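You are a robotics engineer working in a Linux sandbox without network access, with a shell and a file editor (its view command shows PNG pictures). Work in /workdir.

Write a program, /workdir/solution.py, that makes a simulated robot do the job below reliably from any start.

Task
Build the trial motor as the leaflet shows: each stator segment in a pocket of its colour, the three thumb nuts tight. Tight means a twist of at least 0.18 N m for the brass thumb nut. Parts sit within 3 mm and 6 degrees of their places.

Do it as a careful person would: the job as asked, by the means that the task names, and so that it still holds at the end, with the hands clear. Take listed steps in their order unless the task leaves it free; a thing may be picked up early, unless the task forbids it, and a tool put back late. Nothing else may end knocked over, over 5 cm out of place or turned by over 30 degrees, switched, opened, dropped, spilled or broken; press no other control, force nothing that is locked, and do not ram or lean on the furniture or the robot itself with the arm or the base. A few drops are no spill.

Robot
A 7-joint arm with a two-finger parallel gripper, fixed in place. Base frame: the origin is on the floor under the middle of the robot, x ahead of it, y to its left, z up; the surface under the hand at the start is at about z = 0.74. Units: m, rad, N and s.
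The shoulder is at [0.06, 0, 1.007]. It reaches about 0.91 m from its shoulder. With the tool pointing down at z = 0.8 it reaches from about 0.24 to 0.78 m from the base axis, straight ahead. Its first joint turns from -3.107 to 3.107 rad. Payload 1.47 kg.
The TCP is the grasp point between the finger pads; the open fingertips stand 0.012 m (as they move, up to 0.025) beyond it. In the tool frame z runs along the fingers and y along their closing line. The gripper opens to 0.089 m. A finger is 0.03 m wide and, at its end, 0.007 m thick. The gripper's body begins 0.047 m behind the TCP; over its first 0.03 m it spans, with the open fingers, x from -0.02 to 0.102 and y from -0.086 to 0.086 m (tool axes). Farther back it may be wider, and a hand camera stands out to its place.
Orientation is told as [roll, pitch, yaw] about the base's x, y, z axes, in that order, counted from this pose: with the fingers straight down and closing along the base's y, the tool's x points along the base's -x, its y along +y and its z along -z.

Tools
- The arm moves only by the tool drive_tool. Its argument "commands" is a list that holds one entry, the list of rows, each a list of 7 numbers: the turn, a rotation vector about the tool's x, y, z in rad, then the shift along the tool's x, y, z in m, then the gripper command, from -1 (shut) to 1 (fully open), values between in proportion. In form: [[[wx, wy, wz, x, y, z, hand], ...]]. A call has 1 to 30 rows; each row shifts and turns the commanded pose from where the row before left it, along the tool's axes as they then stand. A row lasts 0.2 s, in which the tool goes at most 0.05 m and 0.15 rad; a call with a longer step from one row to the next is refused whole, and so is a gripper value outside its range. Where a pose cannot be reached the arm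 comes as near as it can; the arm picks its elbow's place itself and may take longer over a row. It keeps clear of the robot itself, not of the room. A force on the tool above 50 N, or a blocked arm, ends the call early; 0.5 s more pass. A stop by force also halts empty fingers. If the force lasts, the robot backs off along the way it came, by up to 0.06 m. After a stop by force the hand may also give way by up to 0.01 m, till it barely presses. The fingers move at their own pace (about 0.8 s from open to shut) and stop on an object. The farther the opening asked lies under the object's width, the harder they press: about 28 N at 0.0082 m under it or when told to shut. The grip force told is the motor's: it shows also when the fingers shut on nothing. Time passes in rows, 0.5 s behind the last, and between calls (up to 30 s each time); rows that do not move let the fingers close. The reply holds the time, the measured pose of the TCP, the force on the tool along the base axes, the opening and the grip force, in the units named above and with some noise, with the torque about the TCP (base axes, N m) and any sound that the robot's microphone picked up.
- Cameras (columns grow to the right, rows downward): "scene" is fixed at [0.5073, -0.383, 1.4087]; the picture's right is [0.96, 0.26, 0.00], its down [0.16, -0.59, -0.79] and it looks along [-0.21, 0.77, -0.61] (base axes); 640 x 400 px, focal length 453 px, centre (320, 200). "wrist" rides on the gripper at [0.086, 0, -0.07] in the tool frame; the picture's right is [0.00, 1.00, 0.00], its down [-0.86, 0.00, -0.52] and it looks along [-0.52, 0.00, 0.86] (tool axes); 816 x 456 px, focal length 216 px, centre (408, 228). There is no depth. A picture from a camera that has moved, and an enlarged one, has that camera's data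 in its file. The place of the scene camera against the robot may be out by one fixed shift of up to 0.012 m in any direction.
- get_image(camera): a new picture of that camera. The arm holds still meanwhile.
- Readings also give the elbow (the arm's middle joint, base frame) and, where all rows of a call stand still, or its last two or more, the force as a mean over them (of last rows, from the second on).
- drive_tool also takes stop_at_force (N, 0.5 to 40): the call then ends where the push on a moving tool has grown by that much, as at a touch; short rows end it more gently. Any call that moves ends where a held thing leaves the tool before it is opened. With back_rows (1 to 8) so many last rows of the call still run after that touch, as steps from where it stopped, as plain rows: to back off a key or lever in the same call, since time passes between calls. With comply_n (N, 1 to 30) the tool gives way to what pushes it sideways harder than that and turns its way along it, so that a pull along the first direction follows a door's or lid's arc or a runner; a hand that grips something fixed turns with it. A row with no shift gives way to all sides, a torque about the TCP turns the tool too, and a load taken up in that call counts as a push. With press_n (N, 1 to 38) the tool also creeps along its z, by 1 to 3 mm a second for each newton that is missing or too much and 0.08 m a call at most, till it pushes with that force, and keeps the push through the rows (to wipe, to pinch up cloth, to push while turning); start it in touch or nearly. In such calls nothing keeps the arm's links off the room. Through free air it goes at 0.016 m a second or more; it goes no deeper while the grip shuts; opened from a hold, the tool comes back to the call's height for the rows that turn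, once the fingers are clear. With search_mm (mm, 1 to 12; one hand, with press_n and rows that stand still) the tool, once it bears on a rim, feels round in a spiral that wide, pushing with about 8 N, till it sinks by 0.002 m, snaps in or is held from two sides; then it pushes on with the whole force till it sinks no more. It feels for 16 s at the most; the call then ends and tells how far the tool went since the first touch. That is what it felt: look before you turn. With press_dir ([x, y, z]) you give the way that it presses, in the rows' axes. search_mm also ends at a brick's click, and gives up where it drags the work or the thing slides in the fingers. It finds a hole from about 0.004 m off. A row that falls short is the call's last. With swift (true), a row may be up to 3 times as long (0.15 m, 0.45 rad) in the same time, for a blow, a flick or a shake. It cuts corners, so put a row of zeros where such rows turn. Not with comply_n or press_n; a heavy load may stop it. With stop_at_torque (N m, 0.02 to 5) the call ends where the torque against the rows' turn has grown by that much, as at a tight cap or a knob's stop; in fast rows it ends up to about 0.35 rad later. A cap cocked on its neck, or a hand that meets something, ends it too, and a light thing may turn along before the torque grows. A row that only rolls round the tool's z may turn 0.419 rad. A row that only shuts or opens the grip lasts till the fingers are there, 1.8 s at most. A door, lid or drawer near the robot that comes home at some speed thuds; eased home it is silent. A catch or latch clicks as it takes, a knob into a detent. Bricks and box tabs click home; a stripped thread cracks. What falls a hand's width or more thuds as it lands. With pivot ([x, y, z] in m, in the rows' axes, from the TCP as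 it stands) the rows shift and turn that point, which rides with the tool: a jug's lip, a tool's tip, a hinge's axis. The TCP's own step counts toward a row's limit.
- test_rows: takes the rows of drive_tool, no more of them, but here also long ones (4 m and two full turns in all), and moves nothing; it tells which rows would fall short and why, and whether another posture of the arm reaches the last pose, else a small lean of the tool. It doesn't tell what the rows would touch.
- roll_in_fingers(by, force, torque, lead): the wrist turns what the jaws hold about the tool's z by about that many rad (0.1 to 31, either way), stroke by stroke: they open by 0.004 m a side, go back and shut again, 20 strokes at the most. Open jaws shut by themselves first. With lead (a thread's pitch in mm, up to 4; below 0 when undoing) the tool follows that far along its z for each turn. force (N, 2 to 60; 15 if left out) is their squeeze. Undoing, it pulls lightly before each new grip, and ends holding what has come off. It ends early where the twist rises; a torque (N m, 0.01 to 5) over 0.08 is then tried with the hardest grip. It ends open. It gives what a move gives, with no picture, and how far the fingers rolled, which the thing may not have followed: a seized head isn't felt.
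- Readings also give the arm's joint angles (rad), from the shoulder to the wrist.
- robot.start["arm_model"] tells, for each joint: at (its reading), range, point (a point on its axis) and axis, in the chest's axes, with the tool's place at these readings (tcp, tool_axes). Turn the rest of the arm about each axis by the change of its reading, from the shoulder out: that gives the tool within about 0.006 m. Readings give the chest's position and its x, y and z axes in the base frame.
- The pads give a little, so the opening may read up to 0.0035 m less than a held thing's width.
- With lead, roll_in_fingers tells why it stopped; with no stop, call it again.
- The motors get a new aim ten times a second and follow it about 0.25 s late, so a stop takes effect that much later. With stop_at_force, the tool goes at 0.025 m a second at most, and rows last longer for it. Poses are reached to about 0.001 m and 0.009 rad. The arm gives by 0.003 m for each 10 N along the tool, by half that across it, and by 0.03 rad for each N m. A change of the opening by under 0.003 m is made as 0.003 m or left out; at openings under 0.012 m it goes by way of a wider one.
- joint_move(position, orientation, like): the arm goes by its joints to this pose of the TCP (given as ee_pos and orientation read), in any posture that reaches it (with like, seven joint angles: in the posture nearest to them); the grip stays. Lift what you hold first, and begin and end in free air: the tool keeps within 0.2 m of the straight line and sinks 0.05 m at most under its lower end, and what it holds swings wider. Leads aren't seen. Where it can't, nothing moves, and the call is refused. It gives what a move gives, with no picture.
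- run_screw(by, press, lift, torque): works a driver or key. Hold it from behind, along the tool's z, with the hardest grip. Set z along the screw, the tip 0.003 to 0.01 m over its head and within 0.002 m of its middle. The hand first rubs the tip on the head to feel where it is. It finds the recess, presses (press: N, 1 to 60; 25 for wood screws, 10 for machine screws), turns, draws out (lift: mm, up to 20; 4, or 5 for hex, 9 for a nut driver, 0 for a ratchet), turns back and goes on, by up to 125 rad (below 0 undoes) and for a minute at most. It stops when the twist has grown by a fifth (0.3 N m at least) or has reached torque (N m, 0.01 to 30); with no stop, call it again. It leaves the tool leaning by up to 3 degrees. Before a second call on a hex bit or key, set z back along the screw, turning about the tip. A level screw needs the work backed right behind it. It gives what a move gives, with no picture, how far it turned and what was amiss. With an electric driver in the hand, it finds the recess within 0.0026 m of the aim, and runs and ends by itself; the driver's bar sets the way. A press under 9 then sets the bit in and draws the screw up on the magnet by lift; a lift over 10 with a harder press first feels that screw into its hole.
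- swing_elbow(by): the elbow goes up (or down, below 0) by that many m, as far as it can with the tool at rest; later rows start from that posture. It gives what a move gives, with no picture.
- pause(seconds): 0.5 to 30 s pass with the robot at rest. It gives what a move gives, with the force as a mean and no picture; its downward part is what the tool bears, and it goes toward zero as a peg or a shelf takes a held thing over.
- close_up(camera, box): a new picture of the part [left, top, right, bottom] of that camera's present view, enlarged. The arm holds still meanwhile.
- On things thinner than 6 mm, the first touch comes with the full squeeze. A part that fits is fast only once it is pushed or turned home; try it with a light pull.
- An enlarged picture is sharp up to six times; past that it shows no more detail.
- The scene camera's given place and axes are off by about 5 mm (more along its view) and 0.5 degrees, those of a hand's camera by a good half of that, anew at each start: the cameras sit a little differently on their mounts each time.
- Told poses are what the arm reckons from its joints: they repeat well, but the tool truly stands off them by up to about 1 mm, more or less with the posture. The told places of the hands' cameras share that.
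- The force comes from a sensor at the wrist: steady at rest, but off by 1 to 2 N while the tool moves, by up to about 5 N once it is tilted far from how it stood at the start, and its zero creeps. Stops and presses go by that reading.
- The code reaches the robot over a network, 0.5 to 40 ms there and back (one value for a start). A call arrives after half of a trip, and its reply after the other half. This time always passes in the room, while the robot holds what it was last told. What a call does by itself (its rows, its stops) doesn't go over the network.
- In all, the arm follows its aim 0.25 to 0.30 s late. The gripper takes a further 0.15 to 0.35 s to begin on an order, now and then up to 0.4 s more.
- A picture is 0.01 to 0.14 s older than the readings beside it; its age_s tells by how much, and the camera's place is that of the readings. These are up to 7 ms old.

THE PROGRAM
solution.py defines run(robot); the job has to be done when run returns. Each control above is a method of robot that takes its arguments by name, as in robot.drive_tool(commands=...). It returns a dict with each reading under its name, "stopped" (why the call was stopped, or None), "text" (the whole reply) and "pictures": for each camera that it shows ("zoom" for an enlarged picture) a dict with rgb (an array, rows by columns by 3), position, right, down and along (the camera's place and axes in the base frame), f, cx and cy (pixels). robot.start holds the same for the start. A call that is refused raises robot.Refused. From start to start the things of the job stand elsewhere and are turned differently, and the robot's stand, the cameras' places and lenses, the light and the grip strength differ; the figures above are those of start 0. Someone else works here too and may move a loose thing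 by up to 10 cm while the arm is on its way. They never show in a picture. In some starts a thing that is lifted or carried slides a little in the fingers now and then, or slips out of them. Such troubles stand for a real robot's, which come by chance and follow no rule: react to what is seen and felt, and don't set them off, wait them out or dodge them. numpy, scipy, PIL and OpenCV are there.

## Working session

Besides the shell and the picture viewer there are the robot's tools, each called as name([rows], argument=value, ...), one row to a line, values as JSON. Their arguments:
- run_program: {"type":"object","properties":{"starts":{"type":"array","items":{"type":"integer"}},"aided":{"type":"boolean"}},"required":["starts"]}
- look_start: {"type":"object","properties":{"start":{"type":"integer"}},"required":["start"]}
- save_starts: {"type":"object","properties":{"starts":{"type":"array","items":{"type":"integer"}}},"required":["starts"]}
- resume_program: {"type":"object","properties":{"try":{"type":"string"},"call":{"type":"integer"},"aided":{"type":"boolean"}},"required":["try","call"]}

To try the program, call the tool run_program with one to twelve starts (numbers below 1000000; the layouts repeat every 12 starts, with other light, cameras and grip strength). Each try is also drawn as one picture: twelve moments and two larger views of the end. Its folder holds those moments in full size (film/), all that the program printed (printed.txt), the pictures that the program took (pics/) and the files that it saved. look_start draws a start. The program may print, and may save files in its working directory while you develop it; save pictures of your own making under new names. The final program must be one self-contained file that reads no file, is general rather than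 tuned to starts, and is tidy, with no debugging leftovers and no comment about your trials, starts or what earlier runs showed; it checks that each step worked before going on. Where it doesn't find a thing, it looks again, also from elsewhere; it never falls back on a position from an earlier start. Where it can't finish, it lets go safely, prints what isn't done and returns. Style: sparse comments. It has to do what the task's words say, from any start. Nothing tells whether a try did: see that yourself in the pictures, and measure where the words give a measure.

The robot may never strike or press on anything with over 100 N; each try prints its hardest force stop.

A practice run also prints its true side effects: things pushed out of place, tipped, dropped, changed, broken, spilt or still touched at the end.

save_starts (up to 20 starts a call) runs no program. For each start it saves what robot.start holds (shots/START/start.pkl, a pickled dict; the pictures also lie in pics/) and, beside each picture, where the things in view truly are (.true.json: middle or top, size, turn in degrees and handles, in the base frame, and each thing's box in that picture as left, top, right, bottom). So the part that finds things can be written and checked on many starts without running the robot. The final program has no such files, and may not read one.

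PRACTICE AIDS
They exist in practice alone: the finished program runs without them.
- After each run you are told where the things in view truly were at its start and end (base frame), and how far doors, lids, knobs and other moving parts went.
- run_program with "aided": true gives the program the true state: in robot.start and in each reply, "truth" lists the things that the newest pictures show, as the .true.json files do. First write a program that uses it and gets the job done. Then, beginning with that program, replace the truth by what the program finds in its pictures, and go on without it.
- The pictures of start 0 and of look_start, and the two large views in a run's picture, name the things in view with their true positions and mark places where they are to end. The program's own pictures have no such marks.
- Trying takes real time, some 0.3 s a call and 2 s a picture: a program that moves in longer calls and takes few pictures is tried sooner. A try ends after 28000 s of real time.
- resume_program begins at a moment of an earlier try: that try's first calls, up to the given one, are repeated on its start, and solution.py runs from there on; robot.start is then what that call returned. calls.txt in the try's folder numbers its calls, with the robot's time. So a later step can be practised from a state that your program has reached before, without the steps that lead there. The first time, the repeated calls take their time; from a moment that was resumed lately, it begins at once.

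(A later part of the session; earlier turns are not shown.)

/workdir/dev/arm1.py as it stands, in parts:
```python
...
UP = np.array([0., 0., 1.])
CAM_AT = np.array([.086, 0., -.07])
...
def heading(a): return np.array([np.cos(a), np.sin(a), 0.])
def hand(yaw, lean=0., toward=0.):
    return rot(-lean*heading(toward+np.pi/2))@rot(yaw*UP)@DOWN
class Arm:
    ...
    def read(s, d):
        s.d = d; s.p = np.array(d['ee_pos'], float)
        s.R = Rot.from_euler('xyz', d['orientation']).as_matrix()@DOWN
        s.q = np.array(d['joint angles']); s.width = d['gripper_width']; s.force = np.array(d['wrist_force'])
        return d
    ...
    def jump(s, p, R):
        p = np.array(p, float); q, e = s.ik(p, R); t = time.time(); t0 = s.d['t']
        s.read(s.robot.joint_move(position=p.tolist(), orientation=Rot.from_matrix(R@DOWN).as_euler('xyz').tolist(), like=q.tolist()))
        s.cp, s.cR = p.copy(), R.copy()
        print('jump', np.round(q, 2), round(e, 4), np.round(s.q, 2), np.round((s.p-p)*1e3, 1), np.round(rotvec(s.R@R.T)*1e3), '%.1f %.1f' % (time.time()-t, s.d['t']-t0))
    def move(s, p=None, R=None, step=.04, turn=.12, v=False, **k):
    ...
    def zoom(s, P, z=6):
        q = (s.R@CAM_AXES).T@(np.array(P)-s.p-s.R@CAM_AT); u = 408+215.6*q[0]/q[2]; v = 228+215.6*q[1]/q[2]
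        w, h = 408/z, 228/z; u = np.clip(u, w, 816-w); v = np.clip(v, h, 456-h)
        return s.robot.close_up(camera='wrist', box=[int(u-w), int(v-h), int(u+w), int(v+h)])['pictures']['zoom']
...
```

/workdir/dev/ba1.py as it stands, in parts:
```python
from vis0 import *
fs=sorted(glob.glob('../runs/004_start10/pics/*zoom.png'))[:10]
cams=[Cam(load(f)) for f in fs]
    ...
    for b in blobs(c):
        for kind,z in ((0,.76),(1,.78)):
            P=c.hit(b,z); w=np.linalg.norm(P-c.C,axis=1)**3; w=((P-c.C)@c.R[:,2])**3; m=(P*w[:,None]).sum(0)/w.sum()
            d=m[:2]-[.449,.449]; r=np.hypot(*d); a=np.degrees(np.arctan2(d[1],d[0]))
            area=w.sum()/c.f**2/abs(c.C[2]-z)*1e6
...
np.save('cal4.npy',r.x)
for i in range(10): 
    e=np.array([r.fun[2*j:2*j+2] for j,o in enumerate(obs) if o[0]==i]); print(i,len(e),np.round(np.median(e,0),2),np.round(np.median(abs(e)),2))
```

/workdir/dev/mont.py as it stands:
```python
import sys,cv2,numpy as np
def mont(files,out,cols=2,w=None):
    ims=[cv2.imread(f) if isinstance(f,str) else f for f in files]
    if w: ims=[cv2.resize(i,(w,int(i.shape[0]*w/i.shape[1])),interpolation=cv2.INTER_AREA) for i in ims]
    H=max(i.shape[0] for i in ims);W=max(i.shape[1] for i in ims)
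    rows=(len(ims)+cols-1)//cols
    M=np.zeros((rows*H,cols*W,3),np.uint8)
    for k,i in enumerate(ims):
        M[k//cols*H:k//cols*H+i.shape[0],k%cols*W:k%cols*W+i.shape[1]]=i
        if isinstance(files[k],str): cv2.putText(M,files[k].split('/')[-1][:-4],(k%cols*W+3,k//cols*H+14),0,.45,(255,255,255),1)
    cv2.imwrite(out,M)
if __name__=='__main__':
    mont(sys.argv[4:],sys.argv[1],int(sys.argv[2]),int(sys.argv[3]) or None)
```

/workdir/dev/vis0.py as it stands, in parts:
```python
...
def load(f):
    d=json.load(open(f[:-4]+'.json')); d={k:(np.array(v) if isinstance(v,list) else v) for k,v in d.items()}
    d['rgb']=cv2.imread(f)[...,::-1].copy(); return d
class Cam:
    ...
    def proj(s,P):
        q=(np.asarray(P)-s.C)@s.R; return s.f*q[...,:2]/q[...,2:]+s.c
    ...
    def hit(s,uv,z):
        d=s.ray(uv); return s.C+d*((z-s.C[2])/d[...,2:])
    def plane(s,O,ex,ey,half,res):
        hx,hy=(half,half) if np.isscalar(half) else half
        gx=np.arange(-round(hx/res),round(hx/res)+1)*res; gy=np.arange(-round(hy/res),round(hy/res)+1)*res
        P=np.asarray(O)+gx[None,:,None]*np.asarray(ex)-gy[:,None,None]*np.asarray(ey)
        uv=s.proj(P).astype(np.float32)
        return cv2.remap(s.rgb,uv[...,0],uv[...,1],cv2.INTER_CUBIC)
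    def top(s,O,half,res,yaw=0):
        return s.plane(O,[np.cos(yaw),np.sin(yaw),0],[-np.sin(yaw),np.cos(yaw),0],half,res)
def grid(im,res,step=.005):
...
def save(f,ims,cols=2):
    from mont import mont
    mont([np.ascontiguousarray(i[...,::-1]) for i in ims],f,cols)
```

View /workdir/v/a.png

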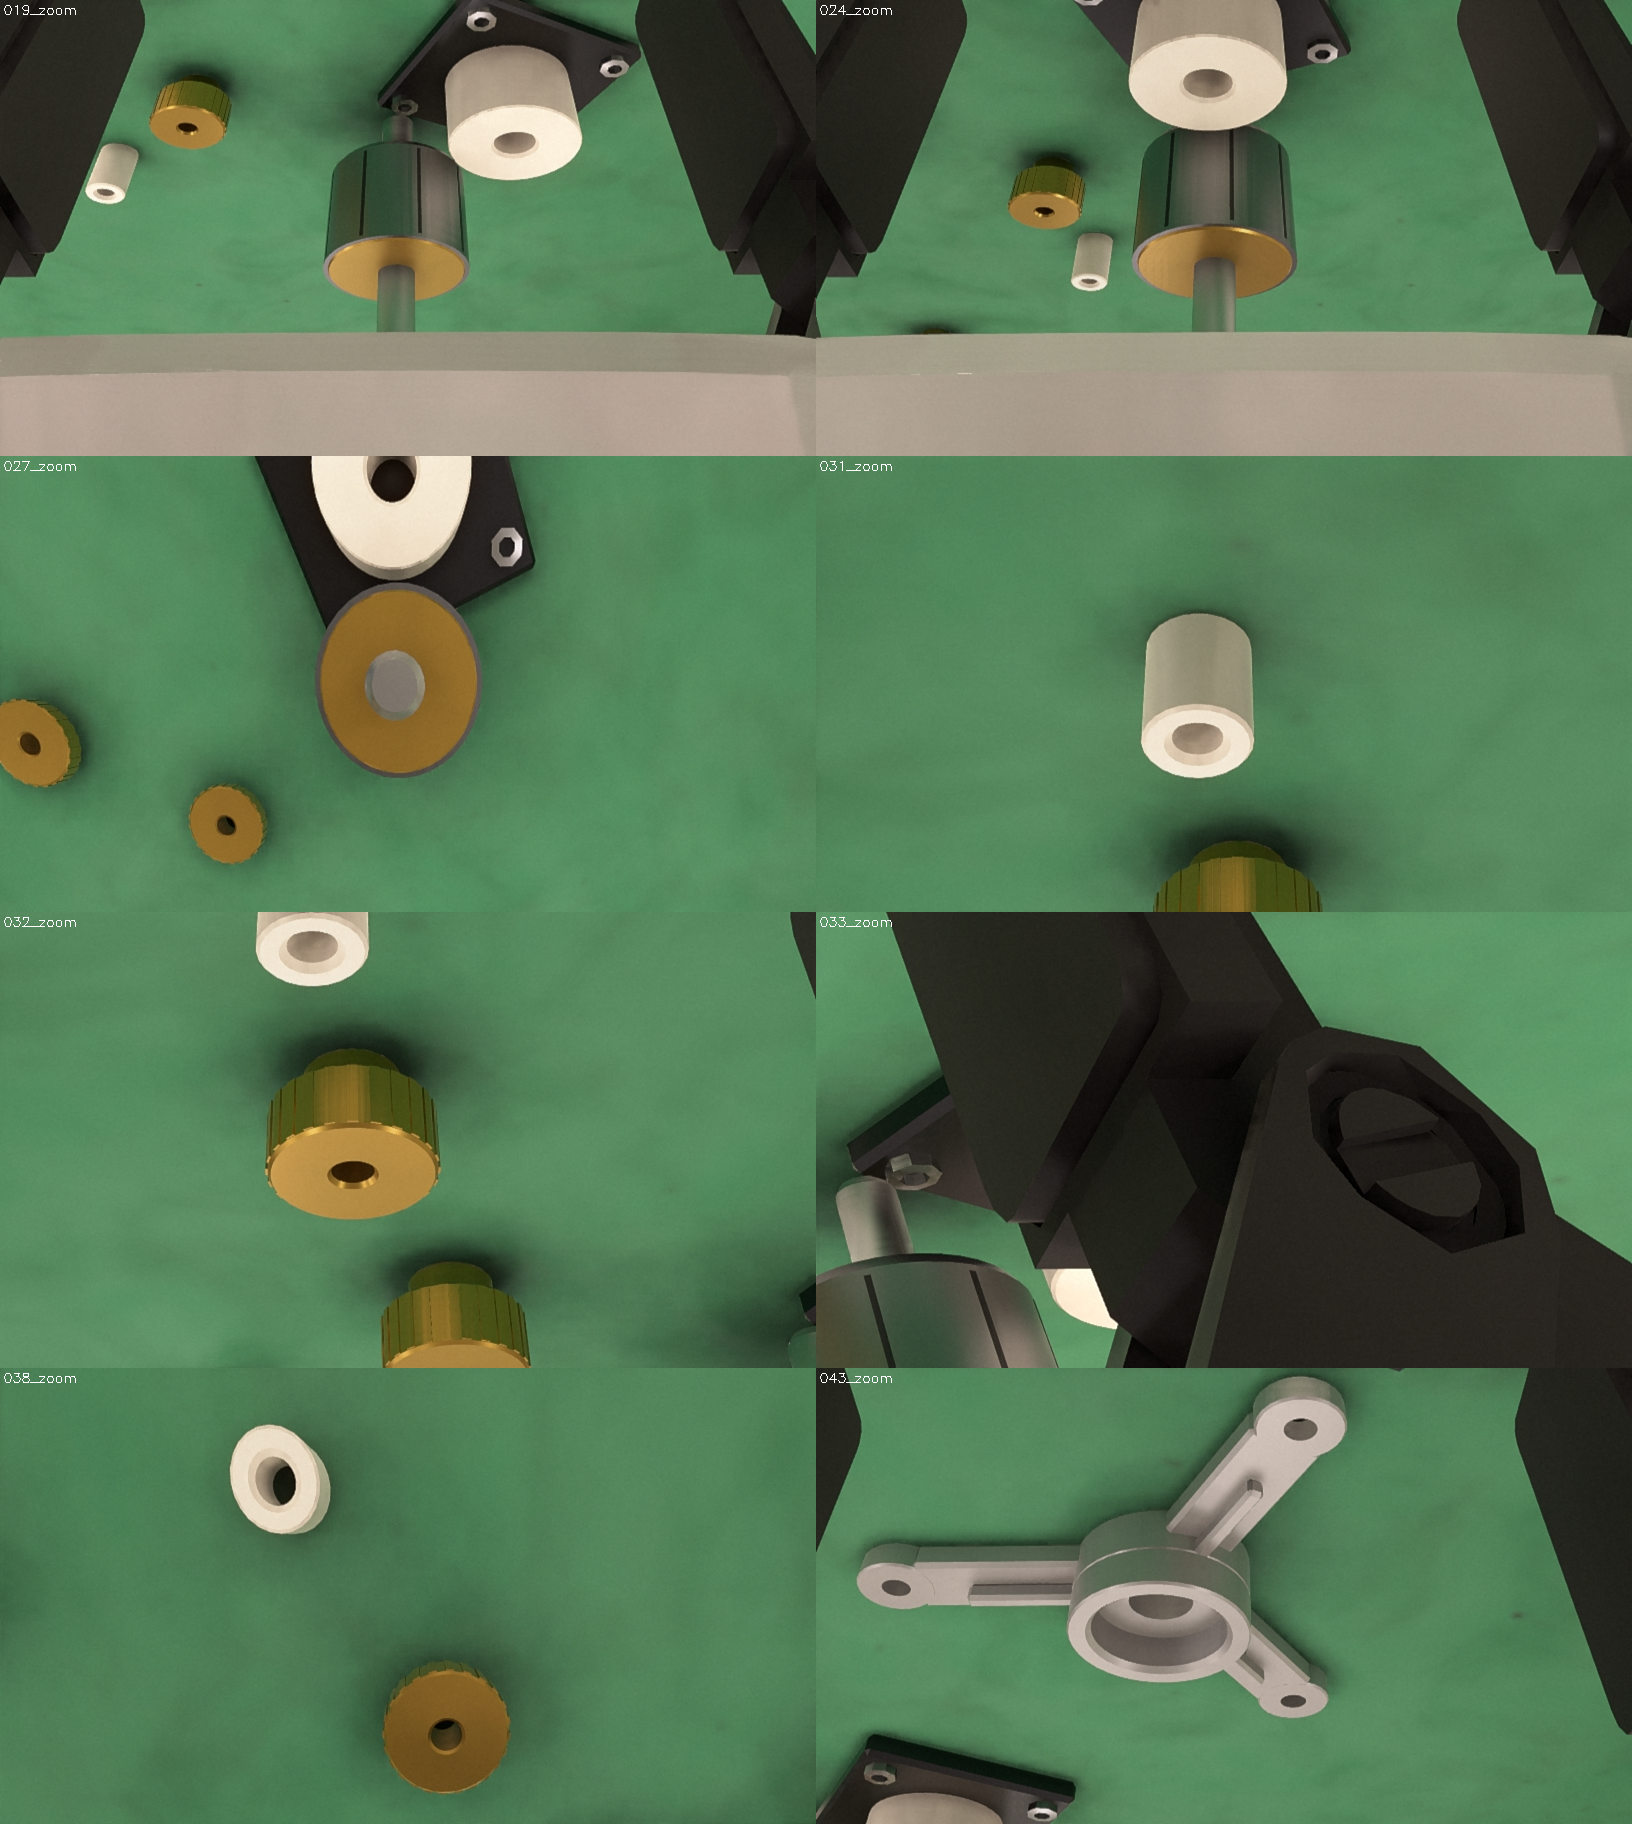

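View /workdir/v/b.png

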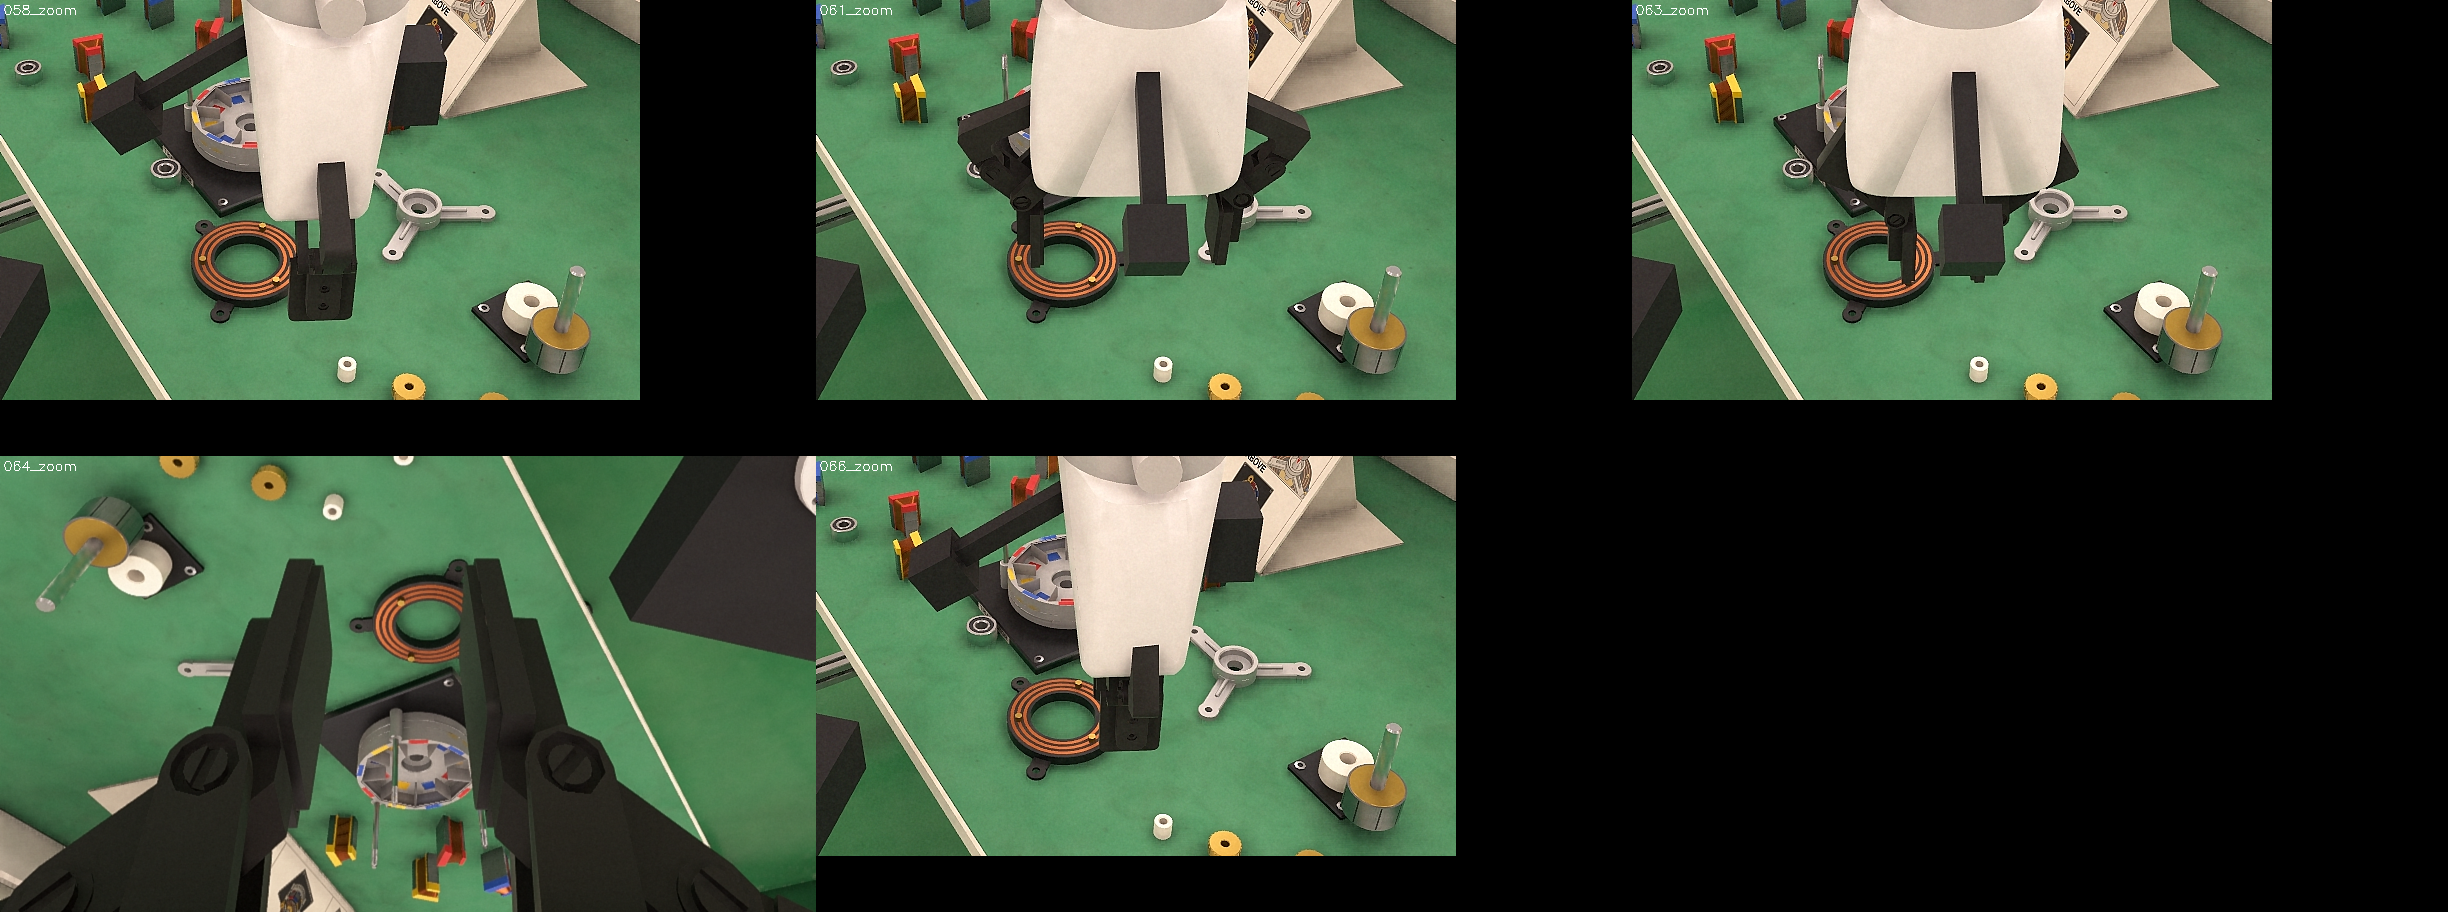

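```bash
cd /workdir/dev; cat >> vis0.py <<'EOF'
def circ(c,r,n=48,a0=0,a1=2*np.pi):
    a=np.linspace(a0,a1,n,endpoint=False); return np.asarray(c)+r*np.c_[np.cos(a),np.sin(a),0*a]
def draw(cam,curves,scale=1,crop=None):
    im=cv2.resize(cam.rgb,None,fx=scale,fy=scale,interpolation=cv2.INTER_CUBIC)
    for P in curves:
        for u in (cam.proj(P)+.5)*scale-.5:
            x,y=int(round(u[0])),int(round(u[1]))
            if 0<=x<im.shape[1] and 0<=y<im.shape[0]: im[y,x]=(0,255,255)
    return im
def side(cam,O,half,res):
    d=np.asarray(O)-cam.C; d[2]=0; d/=np.linalg.norm(d)
    return grid(cam.plane(O,[d[1],-d[0],0],[0,0,1],half,res),res)
EOF
sed -e 's/004_start10/005_start0/; s/\[:10\]/[:6]/; s/\.449,\.449/.308,.449/g; s/i<5 and/i<3 and/; s/i>=5/i>=3/; s/if i<2: print.*/pass/; s/((0,.76),(1,.78))/((0,.7686),(1,.784))/; s/\*1e5/*0/; s/cal4/cal5/; s/range(10)/range(6)/' ba1.py > ba2.py; python3 ba2.py
cat > m2.py <<'EOF'
from vis0 import *
x=np.load('cal5.npy')
fs=sorted(glob.glob('../runs/005_start0/pics/*zoom.png'))
cams=[Cam(load(f),x[:6]) for f in fs]
res=.0002
R=[.6293,.2138]
ims=[side(cams[6],[*R,.79],(.035,.06),res),grid(cams[8].top([*R,.80],(.035,.06),res),res),side(cams[13],[.506,.388,.76],(.08,.06),res)]
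save('../v/a.png',[np.hstack(ims)],1)
EOF
python3 m2.py
```

```text
[ 1.7900e+00 -2.5200e+00  5.6500e+00  1.8000e-01  8.9200e+00 -1.1200e+00
  3.0719e+02  4.4905e+02  7.8676e+02  4.2540e+01  7.6971e+02  6.0090e+01
  7.8381e+02] 45.07828394121523 0.15921041734668506
0 18 [-0.01 -0.21] 0.2
1 18 [-0.14  0.11] 0.15
2 18 [0.12 0.06] 0.14
3 9 [ 0.22 -0.07] 0.27
4 9 [ 0.1 -0. ] 0.12
5 7 [-0.89  0.06] 0.91
```

View /workdir/v/a.png

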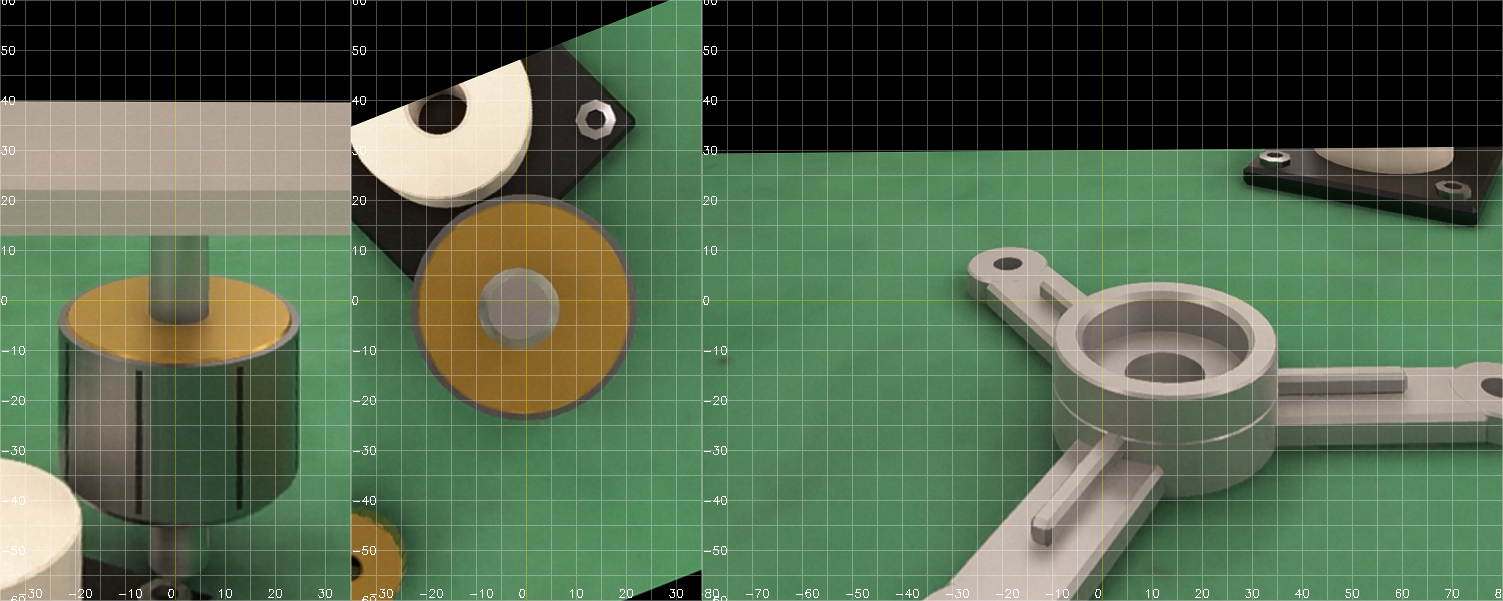

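```bash
cd /workdir/dev; cat >> vis0.py <<'EOF'
from scipy.ndimage import gaussian_filter1d
def probe(cam,P,T,reach):
    u=cam.proj(P); t=cam.proj(P+1e-4*T)-u; t/=np.linalg.norm(t,axis=1)[:,None]; n=np.c_[t[:,1],-t[:,0]]
    s=np.arange(-reach-3,reach+3.01,.5); im=cam.rgb.astype(np.float32); prof=0
    for k in (-1.5,0,1.5):
        g=(u[:,None]+s[None,:,None]*n[:,None]+k*t[:,None]).astype(np.float32); prof=prof+cv2.remap(im,g[...,0],g[...,1],cv2.INTER_LINEAR)/3
    G=np.linalg.norm(gaussian_filter1d(prof,1.5,axis=1,order=1),axis=2)*np.exp(-.5*(s/reach)**2)
    i=G[:,6:-6].argmax(1)+6; k=np.arange(len(u)); a,b,c=G[k,i-1],G[k,i],G[k,i+1]
    d=s[i]+.5*np.clip(.5*(a-c)/np.minimum(a-2*b+c,-1e-6),-1,1)
    ok=(b>1.5)&(u[:,0]>3)&(u[:,1]>3)&(u[:,0]<im.shape[1]-4)&(u[:,1]<im.shape[0]-4)
    return u+d[:,None]*n,n,ok
def fitcircle(cams,x,free=(0,1,2,3),reaches=(8,4,2.5),arc=None):
    x=np.array(x,float); free=list(free); a=np.linspace(0,2*np.pi,90,endpoint=False); E=np.c_[np.cos(a),np.sin(a),0*a]; T=np.c_[-np.sin(a),np.cos(a),0*a]
    for reach in reaches:
        ob=[probe(c,x[:3]+x[3]*E,T,reach) for c in cams]
        def res(y):
            z=x.copy(); z[free]=y
            return np.concatenate([(((c.proj(z[:3]+z[3]*E)-q)*n).sum(1))[ok] for c,(q,n,ok) in zip(cams,ob)])
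        r=least_squares(res,x[free],loss='cauchy',f_scale=reach/5,x_scale=1e-3); x[free]=r.x
    return x,np.mean(abs(r.fun)<1)
def radial(cam,O,rmax,res=.00005):
    a=np.linspace(0,2*np.pi,180,endpoint=False); r=np.arange(0,rmax,res)
    P=np.asarray(O)+r[None,:,None]*np.c_[np.cos(a),np.sin(a),0*a][:,None]; uv=cam.proj(P).astype(np.float32)
    im=cv2.remap(cam.rgb.astype(np.float32),uv[...,0],uv[...,1],cv2.INTER_LINEAR); p=np.median(im,0)
    g=np.linalg.norm(gaussian_filter1d(p,2,axis=0,order=1),axis=1); L=gaussian_filter1d(p.mean(1),2,order=1)
    return [(round(r[i]*1e3,2),int(np.sign(L[i])*g[i]*10)) for i in range(1,len(r)-1) if g[i]>g[i-1] and g[i]>=g[i+1] and g[i]>1.2]
EOF
cat > m3.py <<'EOF'
from vis0 import *
np.set_printoptions(suppress=True,precision=2)
x5=np.load('cal5.npy'); c5=[Cam(load(f),x5[:6]) for f in sorted(glob.glob('../runs/005_start0/pics/*zoom.png'))]
x4=np.load('cal4.npy'); c4=[Cam(load(f),x4[:6]) for f in sorted(glob.glob('../runs/004_start10/pics/*zoom.png'))]
def show(n,cams,x,**k):
    y,q=fitcircle(cams,x,**k); print(n,y*1e3,round(q,2)); return y
def guess(c,uv,z): return c.hit(np.array(uv,float),z)
y=show('rim outer',c5[:5],[x5[6],x5[7],.784,.064],reaches=(4,3,2)); 
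y=show('seat',c5[:3],[x5[6],x5[7],.7697,.017],reaches=(3,2,2)); print(radial(c4[2],[x4[6],x4[7],x4[10]],.02))
y=show('hole',c5[:3],[x5[6],x5[7],.762,.0075],reaches=(6,3,2))
y=show('rotor brass',c5[6:9],[.629,.213,.786,.0228]); print(radial(c5[8],y[:3],.027))
y=show('spacer',[c5[9],c5[12]],[*guess(c5[9],(382,285),.756),.0073]); print(radial(c5[12],y[:3],.01))
for z in (.754,.756,.758,.76): print(z,guess(c5[10],(353,259),z),guess(c5[12],(446,364),z))
y=show('nut',[c5[10],c5[12]],[*guess(c5[12],(446,364),.756),.013]); print(radial(c5[12],y[:3],.016))
y=show('nut hole',[c5[10],c5[12]],[*y[:3],.0035],reaches=(5,3,2))
y=show('bearing',[c4[13],c4[14]],[.263,.381,.756,.0132]); print(radial(c4[13],y[:3],.018))
y=show('stand',c5[6:9],[*guess(c5[6],(515,142),.775),.02],reaches=(15,8,4,2))
y=show('ring',c5[15:17],[.337,.265,.752,.045],reaches=(3,2)); print(radial(c5[15],y[:3],.06))
y=show('hub',[c5[14]],[.506,.388,.758,.022],free=(0,1,3)); print(radial(c5[14],y[:3],.03))
res=.0002
ims=[grid(c5[15].top([.337,.265,.752],.08,res),res),grid(c5[14].top([.506,.388,.746],.08,res),res),grid(c4[11].top([.374,.553,.784],.025,res/3,np.radians(150)),res/3),side(c4[12],[.374,.553,.765],.03,res/2.5)]
save('../v/a.png',ims)
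EOF
python3 m3.py
```

```text
rim outer [307.2  449.06 783.58  63.58] 0.97
seat [307.12 449.03 767.15  16.45] 1.0
[(np.float64(7.45), 158), (np.float64(8.45), -12), (np.float64(16.25), 49), (np.float64(17.45), 49)]
hole [307.2  449.08 762.02   7.6 ] 1.0
rotor brass [628.   212.86 787.38  23.24] 0.71
[(np.float64(7.8), -36), (np.float64(8.35), -23), (np.float64(8.75), -37), (np.float64(22.5), -40), (np.float64(23.4), -24), (np.float64(24.7), 17)]
spacer [458.27 162.31 755.61   7.31] 0.86
[(np.float64(2.05), -24), (np.float64(2.95), -137), (np.float64(3.8), -53), (np.float64(4.4), -27)]
0.754 [0.51 0.15 0.75] [0.51 0.15 0.75]
0.756 [0.51 0.15 0.76] [0.51 0.15 0.76]
0.758 [0.51 0.15 0.76] [0.51 0.15 0.76]
0.76 [0.5  0.15 0.76] [0.51 0.15 0.76]
nut [515.14 150.51 753.24  13.07] 0.6
[(np.float64(3.5), 77), (np.float64(13.05), 20), (np.float64(13.4), -48)]
nut hole [515.26 150.41 752.96   3.46] 0.69
bearing [261.92 381.5  756.03  13.08] 0.74
[(np.float64(5.75), 68), (np.float64(6.15), 155), (np.float64(7.2), 115), (np.float64(8.45), -170), (np.float64(8.95), -147), (np.float64(9.6), 66), (np.float64(12.4), -85), (np.float64(13.1), 337), (np.float64(13.45), -13), (np.float64(15.45), -108), (np.float64(15.9), -98)]
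stand [587.33 263.44 776.19  20.02] 0.89
ring [337.23 264.56 752.01  44.97] 0.52
[(np.float64(36.8), -15)]
hub [507.87 387.96 758.    20.51] 0.49
[(np.float64(2.05), 31), (np.float64(2.75), 19), (np.float64(7.9), -26), (np.float64(8.3), -19), (np.float64(8.6), -15), (np.float64(9.15), -18), (np.float64(25.7), -16), (np.float64(26.35), -12)]
```

View /workdir/v/a.png

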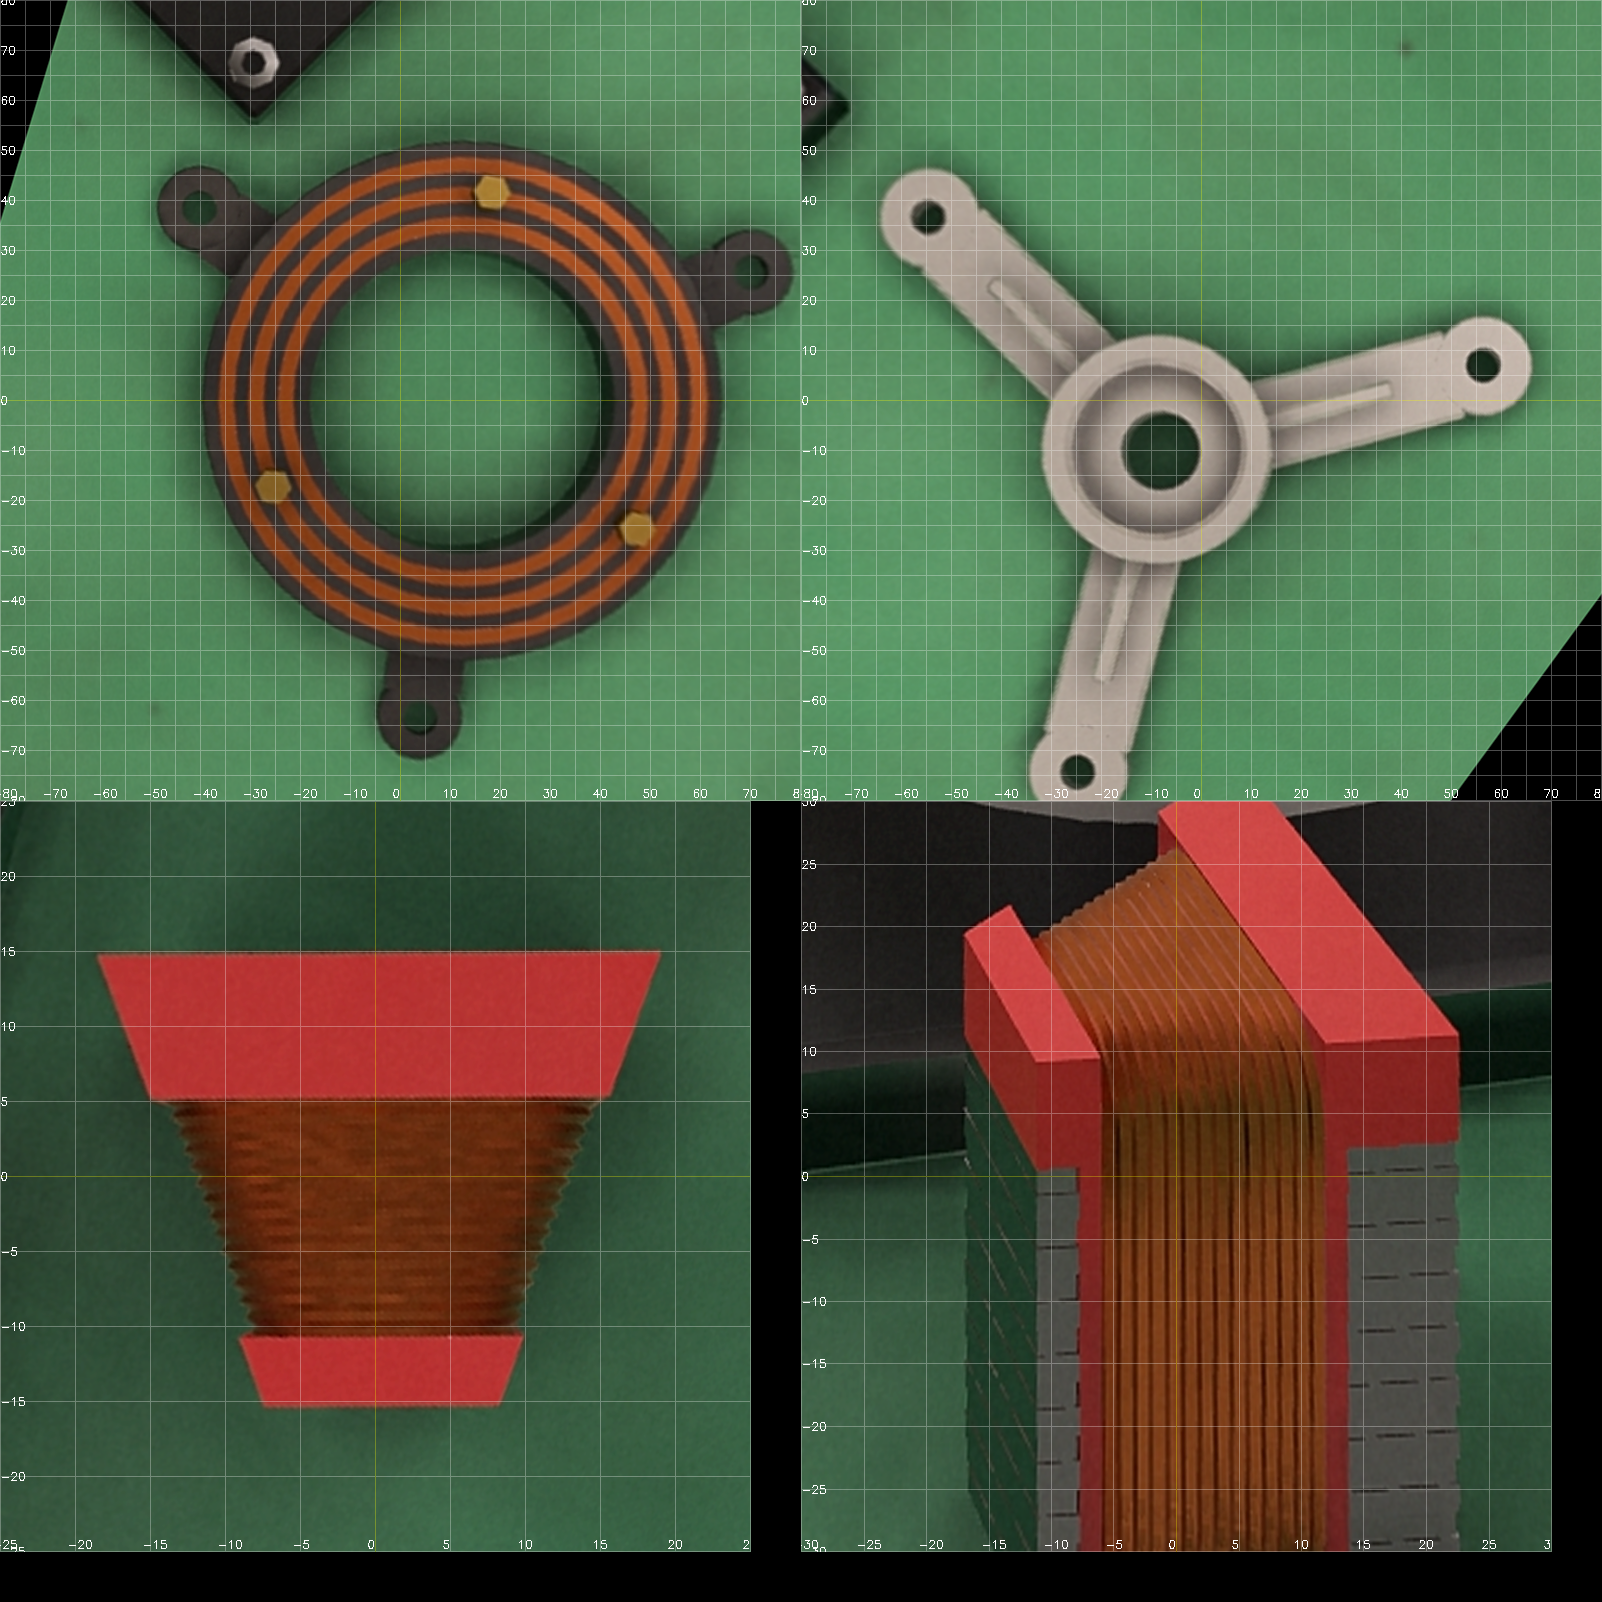

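```bash
cd /workdir/dev; cat > reach.py <<'EOF'
from vis0 import *
import pickle
for s in range(12):
    d=pickle.load(open(f'../shots/{s}/start.pkl','rb'))
    t=json.load(open(f'../shots/{s}/pics/000_scene.true.json'))['things']
    out=[]
    for x in t:
        r=np.hypot(x['centre'][0]-.06,x['centre'][1]); az=np.degrees(np.arctan2(x['centre'][1],x['centre'][0]-.06))
        if r>.69 or r<.33 or 'hous' in x['name']: out.append('%s %.3f'%(x['name'][:7],r)+(' rel%d'%(((x['yaw']+90-az)+90)%180-90) if 'segm' in x['name'] else ''))
    c=Cam(d['pictures']['scene']); hsv=cv2.cvtColor(c.rgb,cv2.COLOR_RGB2HSV)
    ex=[]
    for nm,m in (('nut',(hsv[...,0]>12)&(hsv[...,0]<28)&(hsv[...,1]>120)),('sp',(hsv[...,1]<60)&(hsv[...,2]>130))):
        n,l,st,ce=cv2.connectedComponentsWithStats(m.astype(np.uint8))
        for i in range(1,n):
            P=c.hit(ce[i],.752); k=np.linalg.norm(P-c.C)/c.f; w=max(st[i,2:4])*k; r=np.hypot(P[0]-.06,P[1])
            if (.018<w<.036 if nm=='nut' else .01<w<.028) and st[i,4]>.55*st[i,2]*st[i,3] and min(st[i,2:4])>.6*max(st[i,2:4]) and .68<r<.95 and min(np.hypot(P[0]-x['centre'][0],P[1]-x['centre'][1]) for x in t if 'spacer' not in x['name'])>.04: ex.append('%s %.3f'%(nm,r))
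    print(s,out,ex)
EOF
python3 reach.py
```

```text
0 ['trial m 0.513', 'yellow  0.721 rel6', 'yellow  0.700 rel-34'] []
1 ['trial m 0.498', 'blue st 0.803 rel42', 'blue st 0.737 rel-67', 'magnet  0.769'] ['sp 0.826']
2 ['trial m 0.485', 'blue st 0.746 rel-46', 'blue st 0.753 rel-3', 'white s 0.275'] ['sp 0.742', 'sp 0.715']
3 ['trial m 0.501', 'blue st 0.695 rel80', 'blue st 0.732 rel25', 'motor b 0.320'] ['sp 0.854']
4 ['trial m 0.545', 'red sta 0.716 rel-86', 'magnet  0.876', 'three-a 0.695'] ['nut 0.850', 'sp 0.751']
5 ['trial m 0.594', 'yellow  0.711 rel19', 'blue st 0.864 rel-58', 'blue st 0.763 rel-71', 'yellow  0.769 rel-34', 'magnet  0.817', 'three-a 0.738'] ['sp 0.751', 'sp 0.690']
6 ['trial m 0.550', 'red sta 0.728 rel-81', 'blue st 0.704 rel64', 'red sta 0.817 rel-41', 'yellow  0.752 rel20', 'magnet  0.755', 'white s 0.753'] ['sp 0.902', 'sp 0.807', 'sp 0.741', 'sp 0.695']
7 ['trial m 0.545', 'blue st 0.709 rel-44', 'yellow  0.764 rel-88', 'magnet  0.691', 'three-a 0.690'] ['nut 0.746', 'nut 0.758', 'sp 0.765']
8 ['trial m 0.498', 'blue st 0.820 rel-74', 'yellow  0.710 rel-1', 'motor b 0.718', 'magnet  0.310'] []
9 ['trial m 0.496', 'red sta 0.693 rel20'] ['nut 0.691', 'sp 0.774', 'sp 0.702']
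10 ['trial m 0.594', 'red sta 0.729 rel-26', 'yellow  0.798 rel46', 'blue st 0.719 rel-75', 'yellow  0.718 rel-38', 'magnet  0.787', 'three-a 0.704'] ['sp 0.735', 'sp 0.835', 'sp 0.686', 'sp 0.707']
11 ['trial m 0.545', 'yellow  0.726 rel28', 'blue st 0.759 rel1', 'red sta 0.698 rel-46', 'blue st 0.705 rel7', 'magnet  0.755'] []
```

save_starts(starts=[16,17,18,29,30,100,101,500])

```text
shots/16: start.pkl, pics/000_scene.true.json, pics/000_wrist.true.json
shots/17: start.pkl, pics/000_scene.true.json, pics/000_wrist.true.json
shots/18: start.pkl, pics/000_scene.true.json, pics/000_wrist.true.json
shots/29: start.pkl, pics/000_scene.true.json, pics/000_wrist.true.json
shots/30: start.pkl, pics/000_scene.true.json, pics/000_wrist.true.json
shots/100: start.pkl, pics/000_scene.true.json, pics/000_wrist.true.json
shots/101: start.pkl, pics/000_scene.true.json, pics/000_wrist.true.json
shots/500: start.pkl, pics/000_scene.true.json, pics/000_wrist.true.json
```

```bash
cd /workdir/dev; python3 - <<'EOF'
import json,pickle,numpy as np
for s in (4,16,100,5,17,29,101,6,18,30,8,500):
    t=json.load(open(f'../shots/{s}/pics/000_scene.true.json'))['things']; d=pickle.load(open(f'../shots/{s}/start.pkl','rb'))
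    print(s,d['ee_pos'],d['pictures']['scene']['position'],[(x['centre'][:2],x['yaw']) for x in t[:3]],[(x['centre'],x['yaw'],x['tilt']) for x in t if 'rotor' in x['name']])
EOF
python3 mont.py ../v/a.png 3 544 ../shots/{17,29,101,18,30,500}/pics/000_wrist.png
```

```text
4 [0.2623, 0.458, 1.1045] [ 0.4056 -0.4336  1.5309] [([0.484, 0.343], -45.0), ([0.339, 0.413], -72.0), ([0.213, 0.519], -130.0)] [([0.874, 0.324, 0.799], -164.0, 0)]
16 [0.3469, 0.3057, 1.1303] [0.1864 0.4167 1.8148] [([0.484, 0.343], -45.0), ([0.339, 0.413], -72.0), ([0.213, 0.519], -130.0)] [([0.874, 0.324, 0.799], -164.0, 0)]
100 [0.4384, -0.0503, 1.0927] [0.3099 0.0753 1.8338] [([0.484, 0.343], -45.0), ([0.339, 0.413], -72.0), ([0.213, 0.519], -130.0)] [([0.874, 0.324, 0.799], -164.0, 0)]
5 [0.0977, 0.3504, 1.0528] [0.2176 0.3078 1.8533] [([0.449, 0.449], -45.0), ([0.292, 0.51], 128.0), ([0.173, 0.702], 10.0)] [([0.853, 0.196, 0.764], -125.0, 90)]
17 [0.4729, 0.2479, 1.1261] [0.1478 0.2285 2.1912] [([0.449, 0.449], -45.0), ([0.292, 0.51], 128.0), ([0.173, 0.702], 10.0)] [([0.853, 0.196, 0.764], -125.0, 90)]
29 [0.4508, 0.0087, 1.1153] [0.2333 0.2885 1.8559] [([0.449, 0.449], -45.0), ([0.292, 0.51], 128.0), ([0.173, 0.702], 10.0)] [([0.853, 0.196, 0.764], -125.0, 90)]
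101 [0.3857, 0.3694, 1.0781] [0.173  0.1496 2.1865] [([0.449, 0.449], -45.0), ([0.292, 0.51], 128.0), ([0.173, 0.702], 10.0)] [([0.853, 0.196, 0.764], -125.0, 90)]
6 [0.4003, 0.2321, 1.079] [0.1987 0.0649 2.2291] [([0.378, 0.449], -45.0), ([0.221, 0.427], -35.0), ([0.294, 0.251], -129.0)] [([0.788, 0.199, 0.764], -119.0, 90)]
18 [0.0541, 0.4956, 1.1024] [0.2971 0.1276 1.8924] [([0.378, 0.449], -45.0), ([0.221, 0.427], -35.0), ([0.294, 0.251], -129.0)] [([0.788, 0.199, 0.764], -119.0, 90)]
30 [0.2896, 0.4414, 1.1308] [ 0.6831 -0.4135  1.4471] [([0.378, 0.449], -45.0), ([0.221, 0.427], -35.0), ([0.294, 0.251], -129.0)] [([0.788, 0.199, 0.764], -119.0, 90)]
8 [0.3816, -0.1759, 1.0649] [0.2878 0.3972 1.8435] [([0.535, 0.15], -90.0), ([0.39, 0.239], -167.0), ([0.393, 0.515], -66.0)] [([0.367, 0.046, 0.799], 28.0, 0)]
500 [0.2198, 0.3606, 1.0486] [ 0.2564 -0.1579  1.8334] [([0.535, 0.15], -90.0), ([0.391, 0.238], -167.0), ([0.393, 0.515], -66.0)] [([0.367, 0.045, 0.799], 28.0, 0)]
```

View /workdir/v/a.png

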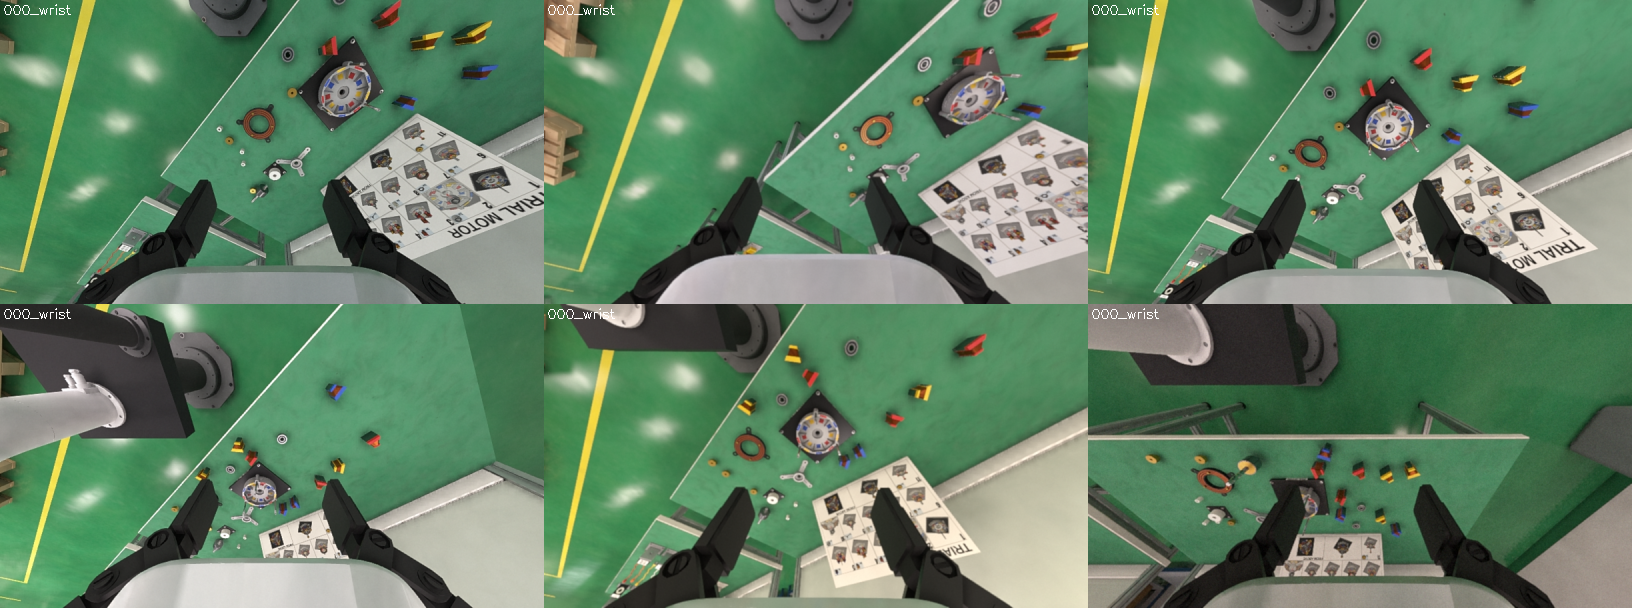

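```bash
cd /workdir
cat > dev/e4.py <<'EOF'
def run(robot):
    a=Arm(robot)
    H=np.array([t for t in robot.start['truth'] if 'housing' in t['name']][0]['centre']); H[2]=.78
    az0=np.arctan2(H[1],H[0]-.06)
    def still(): a.read(robot.drive_tool(commands=[[[0]*6+[a.g]]]))
    for k in range(-3,4):
        az=az0+k*.38
        a.jump(a.shoulder*[1,1,0]+.55*heading(az)+1.05*UP,hand(az+np.pi/2)); still()
        robot.close_up(camera='wrist',box=[190,16,626,260])
    for rel,back,lean,h in ((.6,.04,0,.2),(2.,.16,.35,.18),(np.pi,.04,0,.2),(4.3,-.02,-.35,.2),(5.6,.04,0,.2)):
        yaw=az0+rel; R=hand(yaw,lean,yaw); p=H+h*UP-back*heading(yaw)-R@CAM_AT
        a.jump(p,R); still(); a.zoom(H,1.7)
EOF
sed -i "s/^        print('jump'/        if 0: print('jump'/" dev/arm1.py; cat dev/arm1.py dev/e4.py > solution.py
```

```text
(no output)
```

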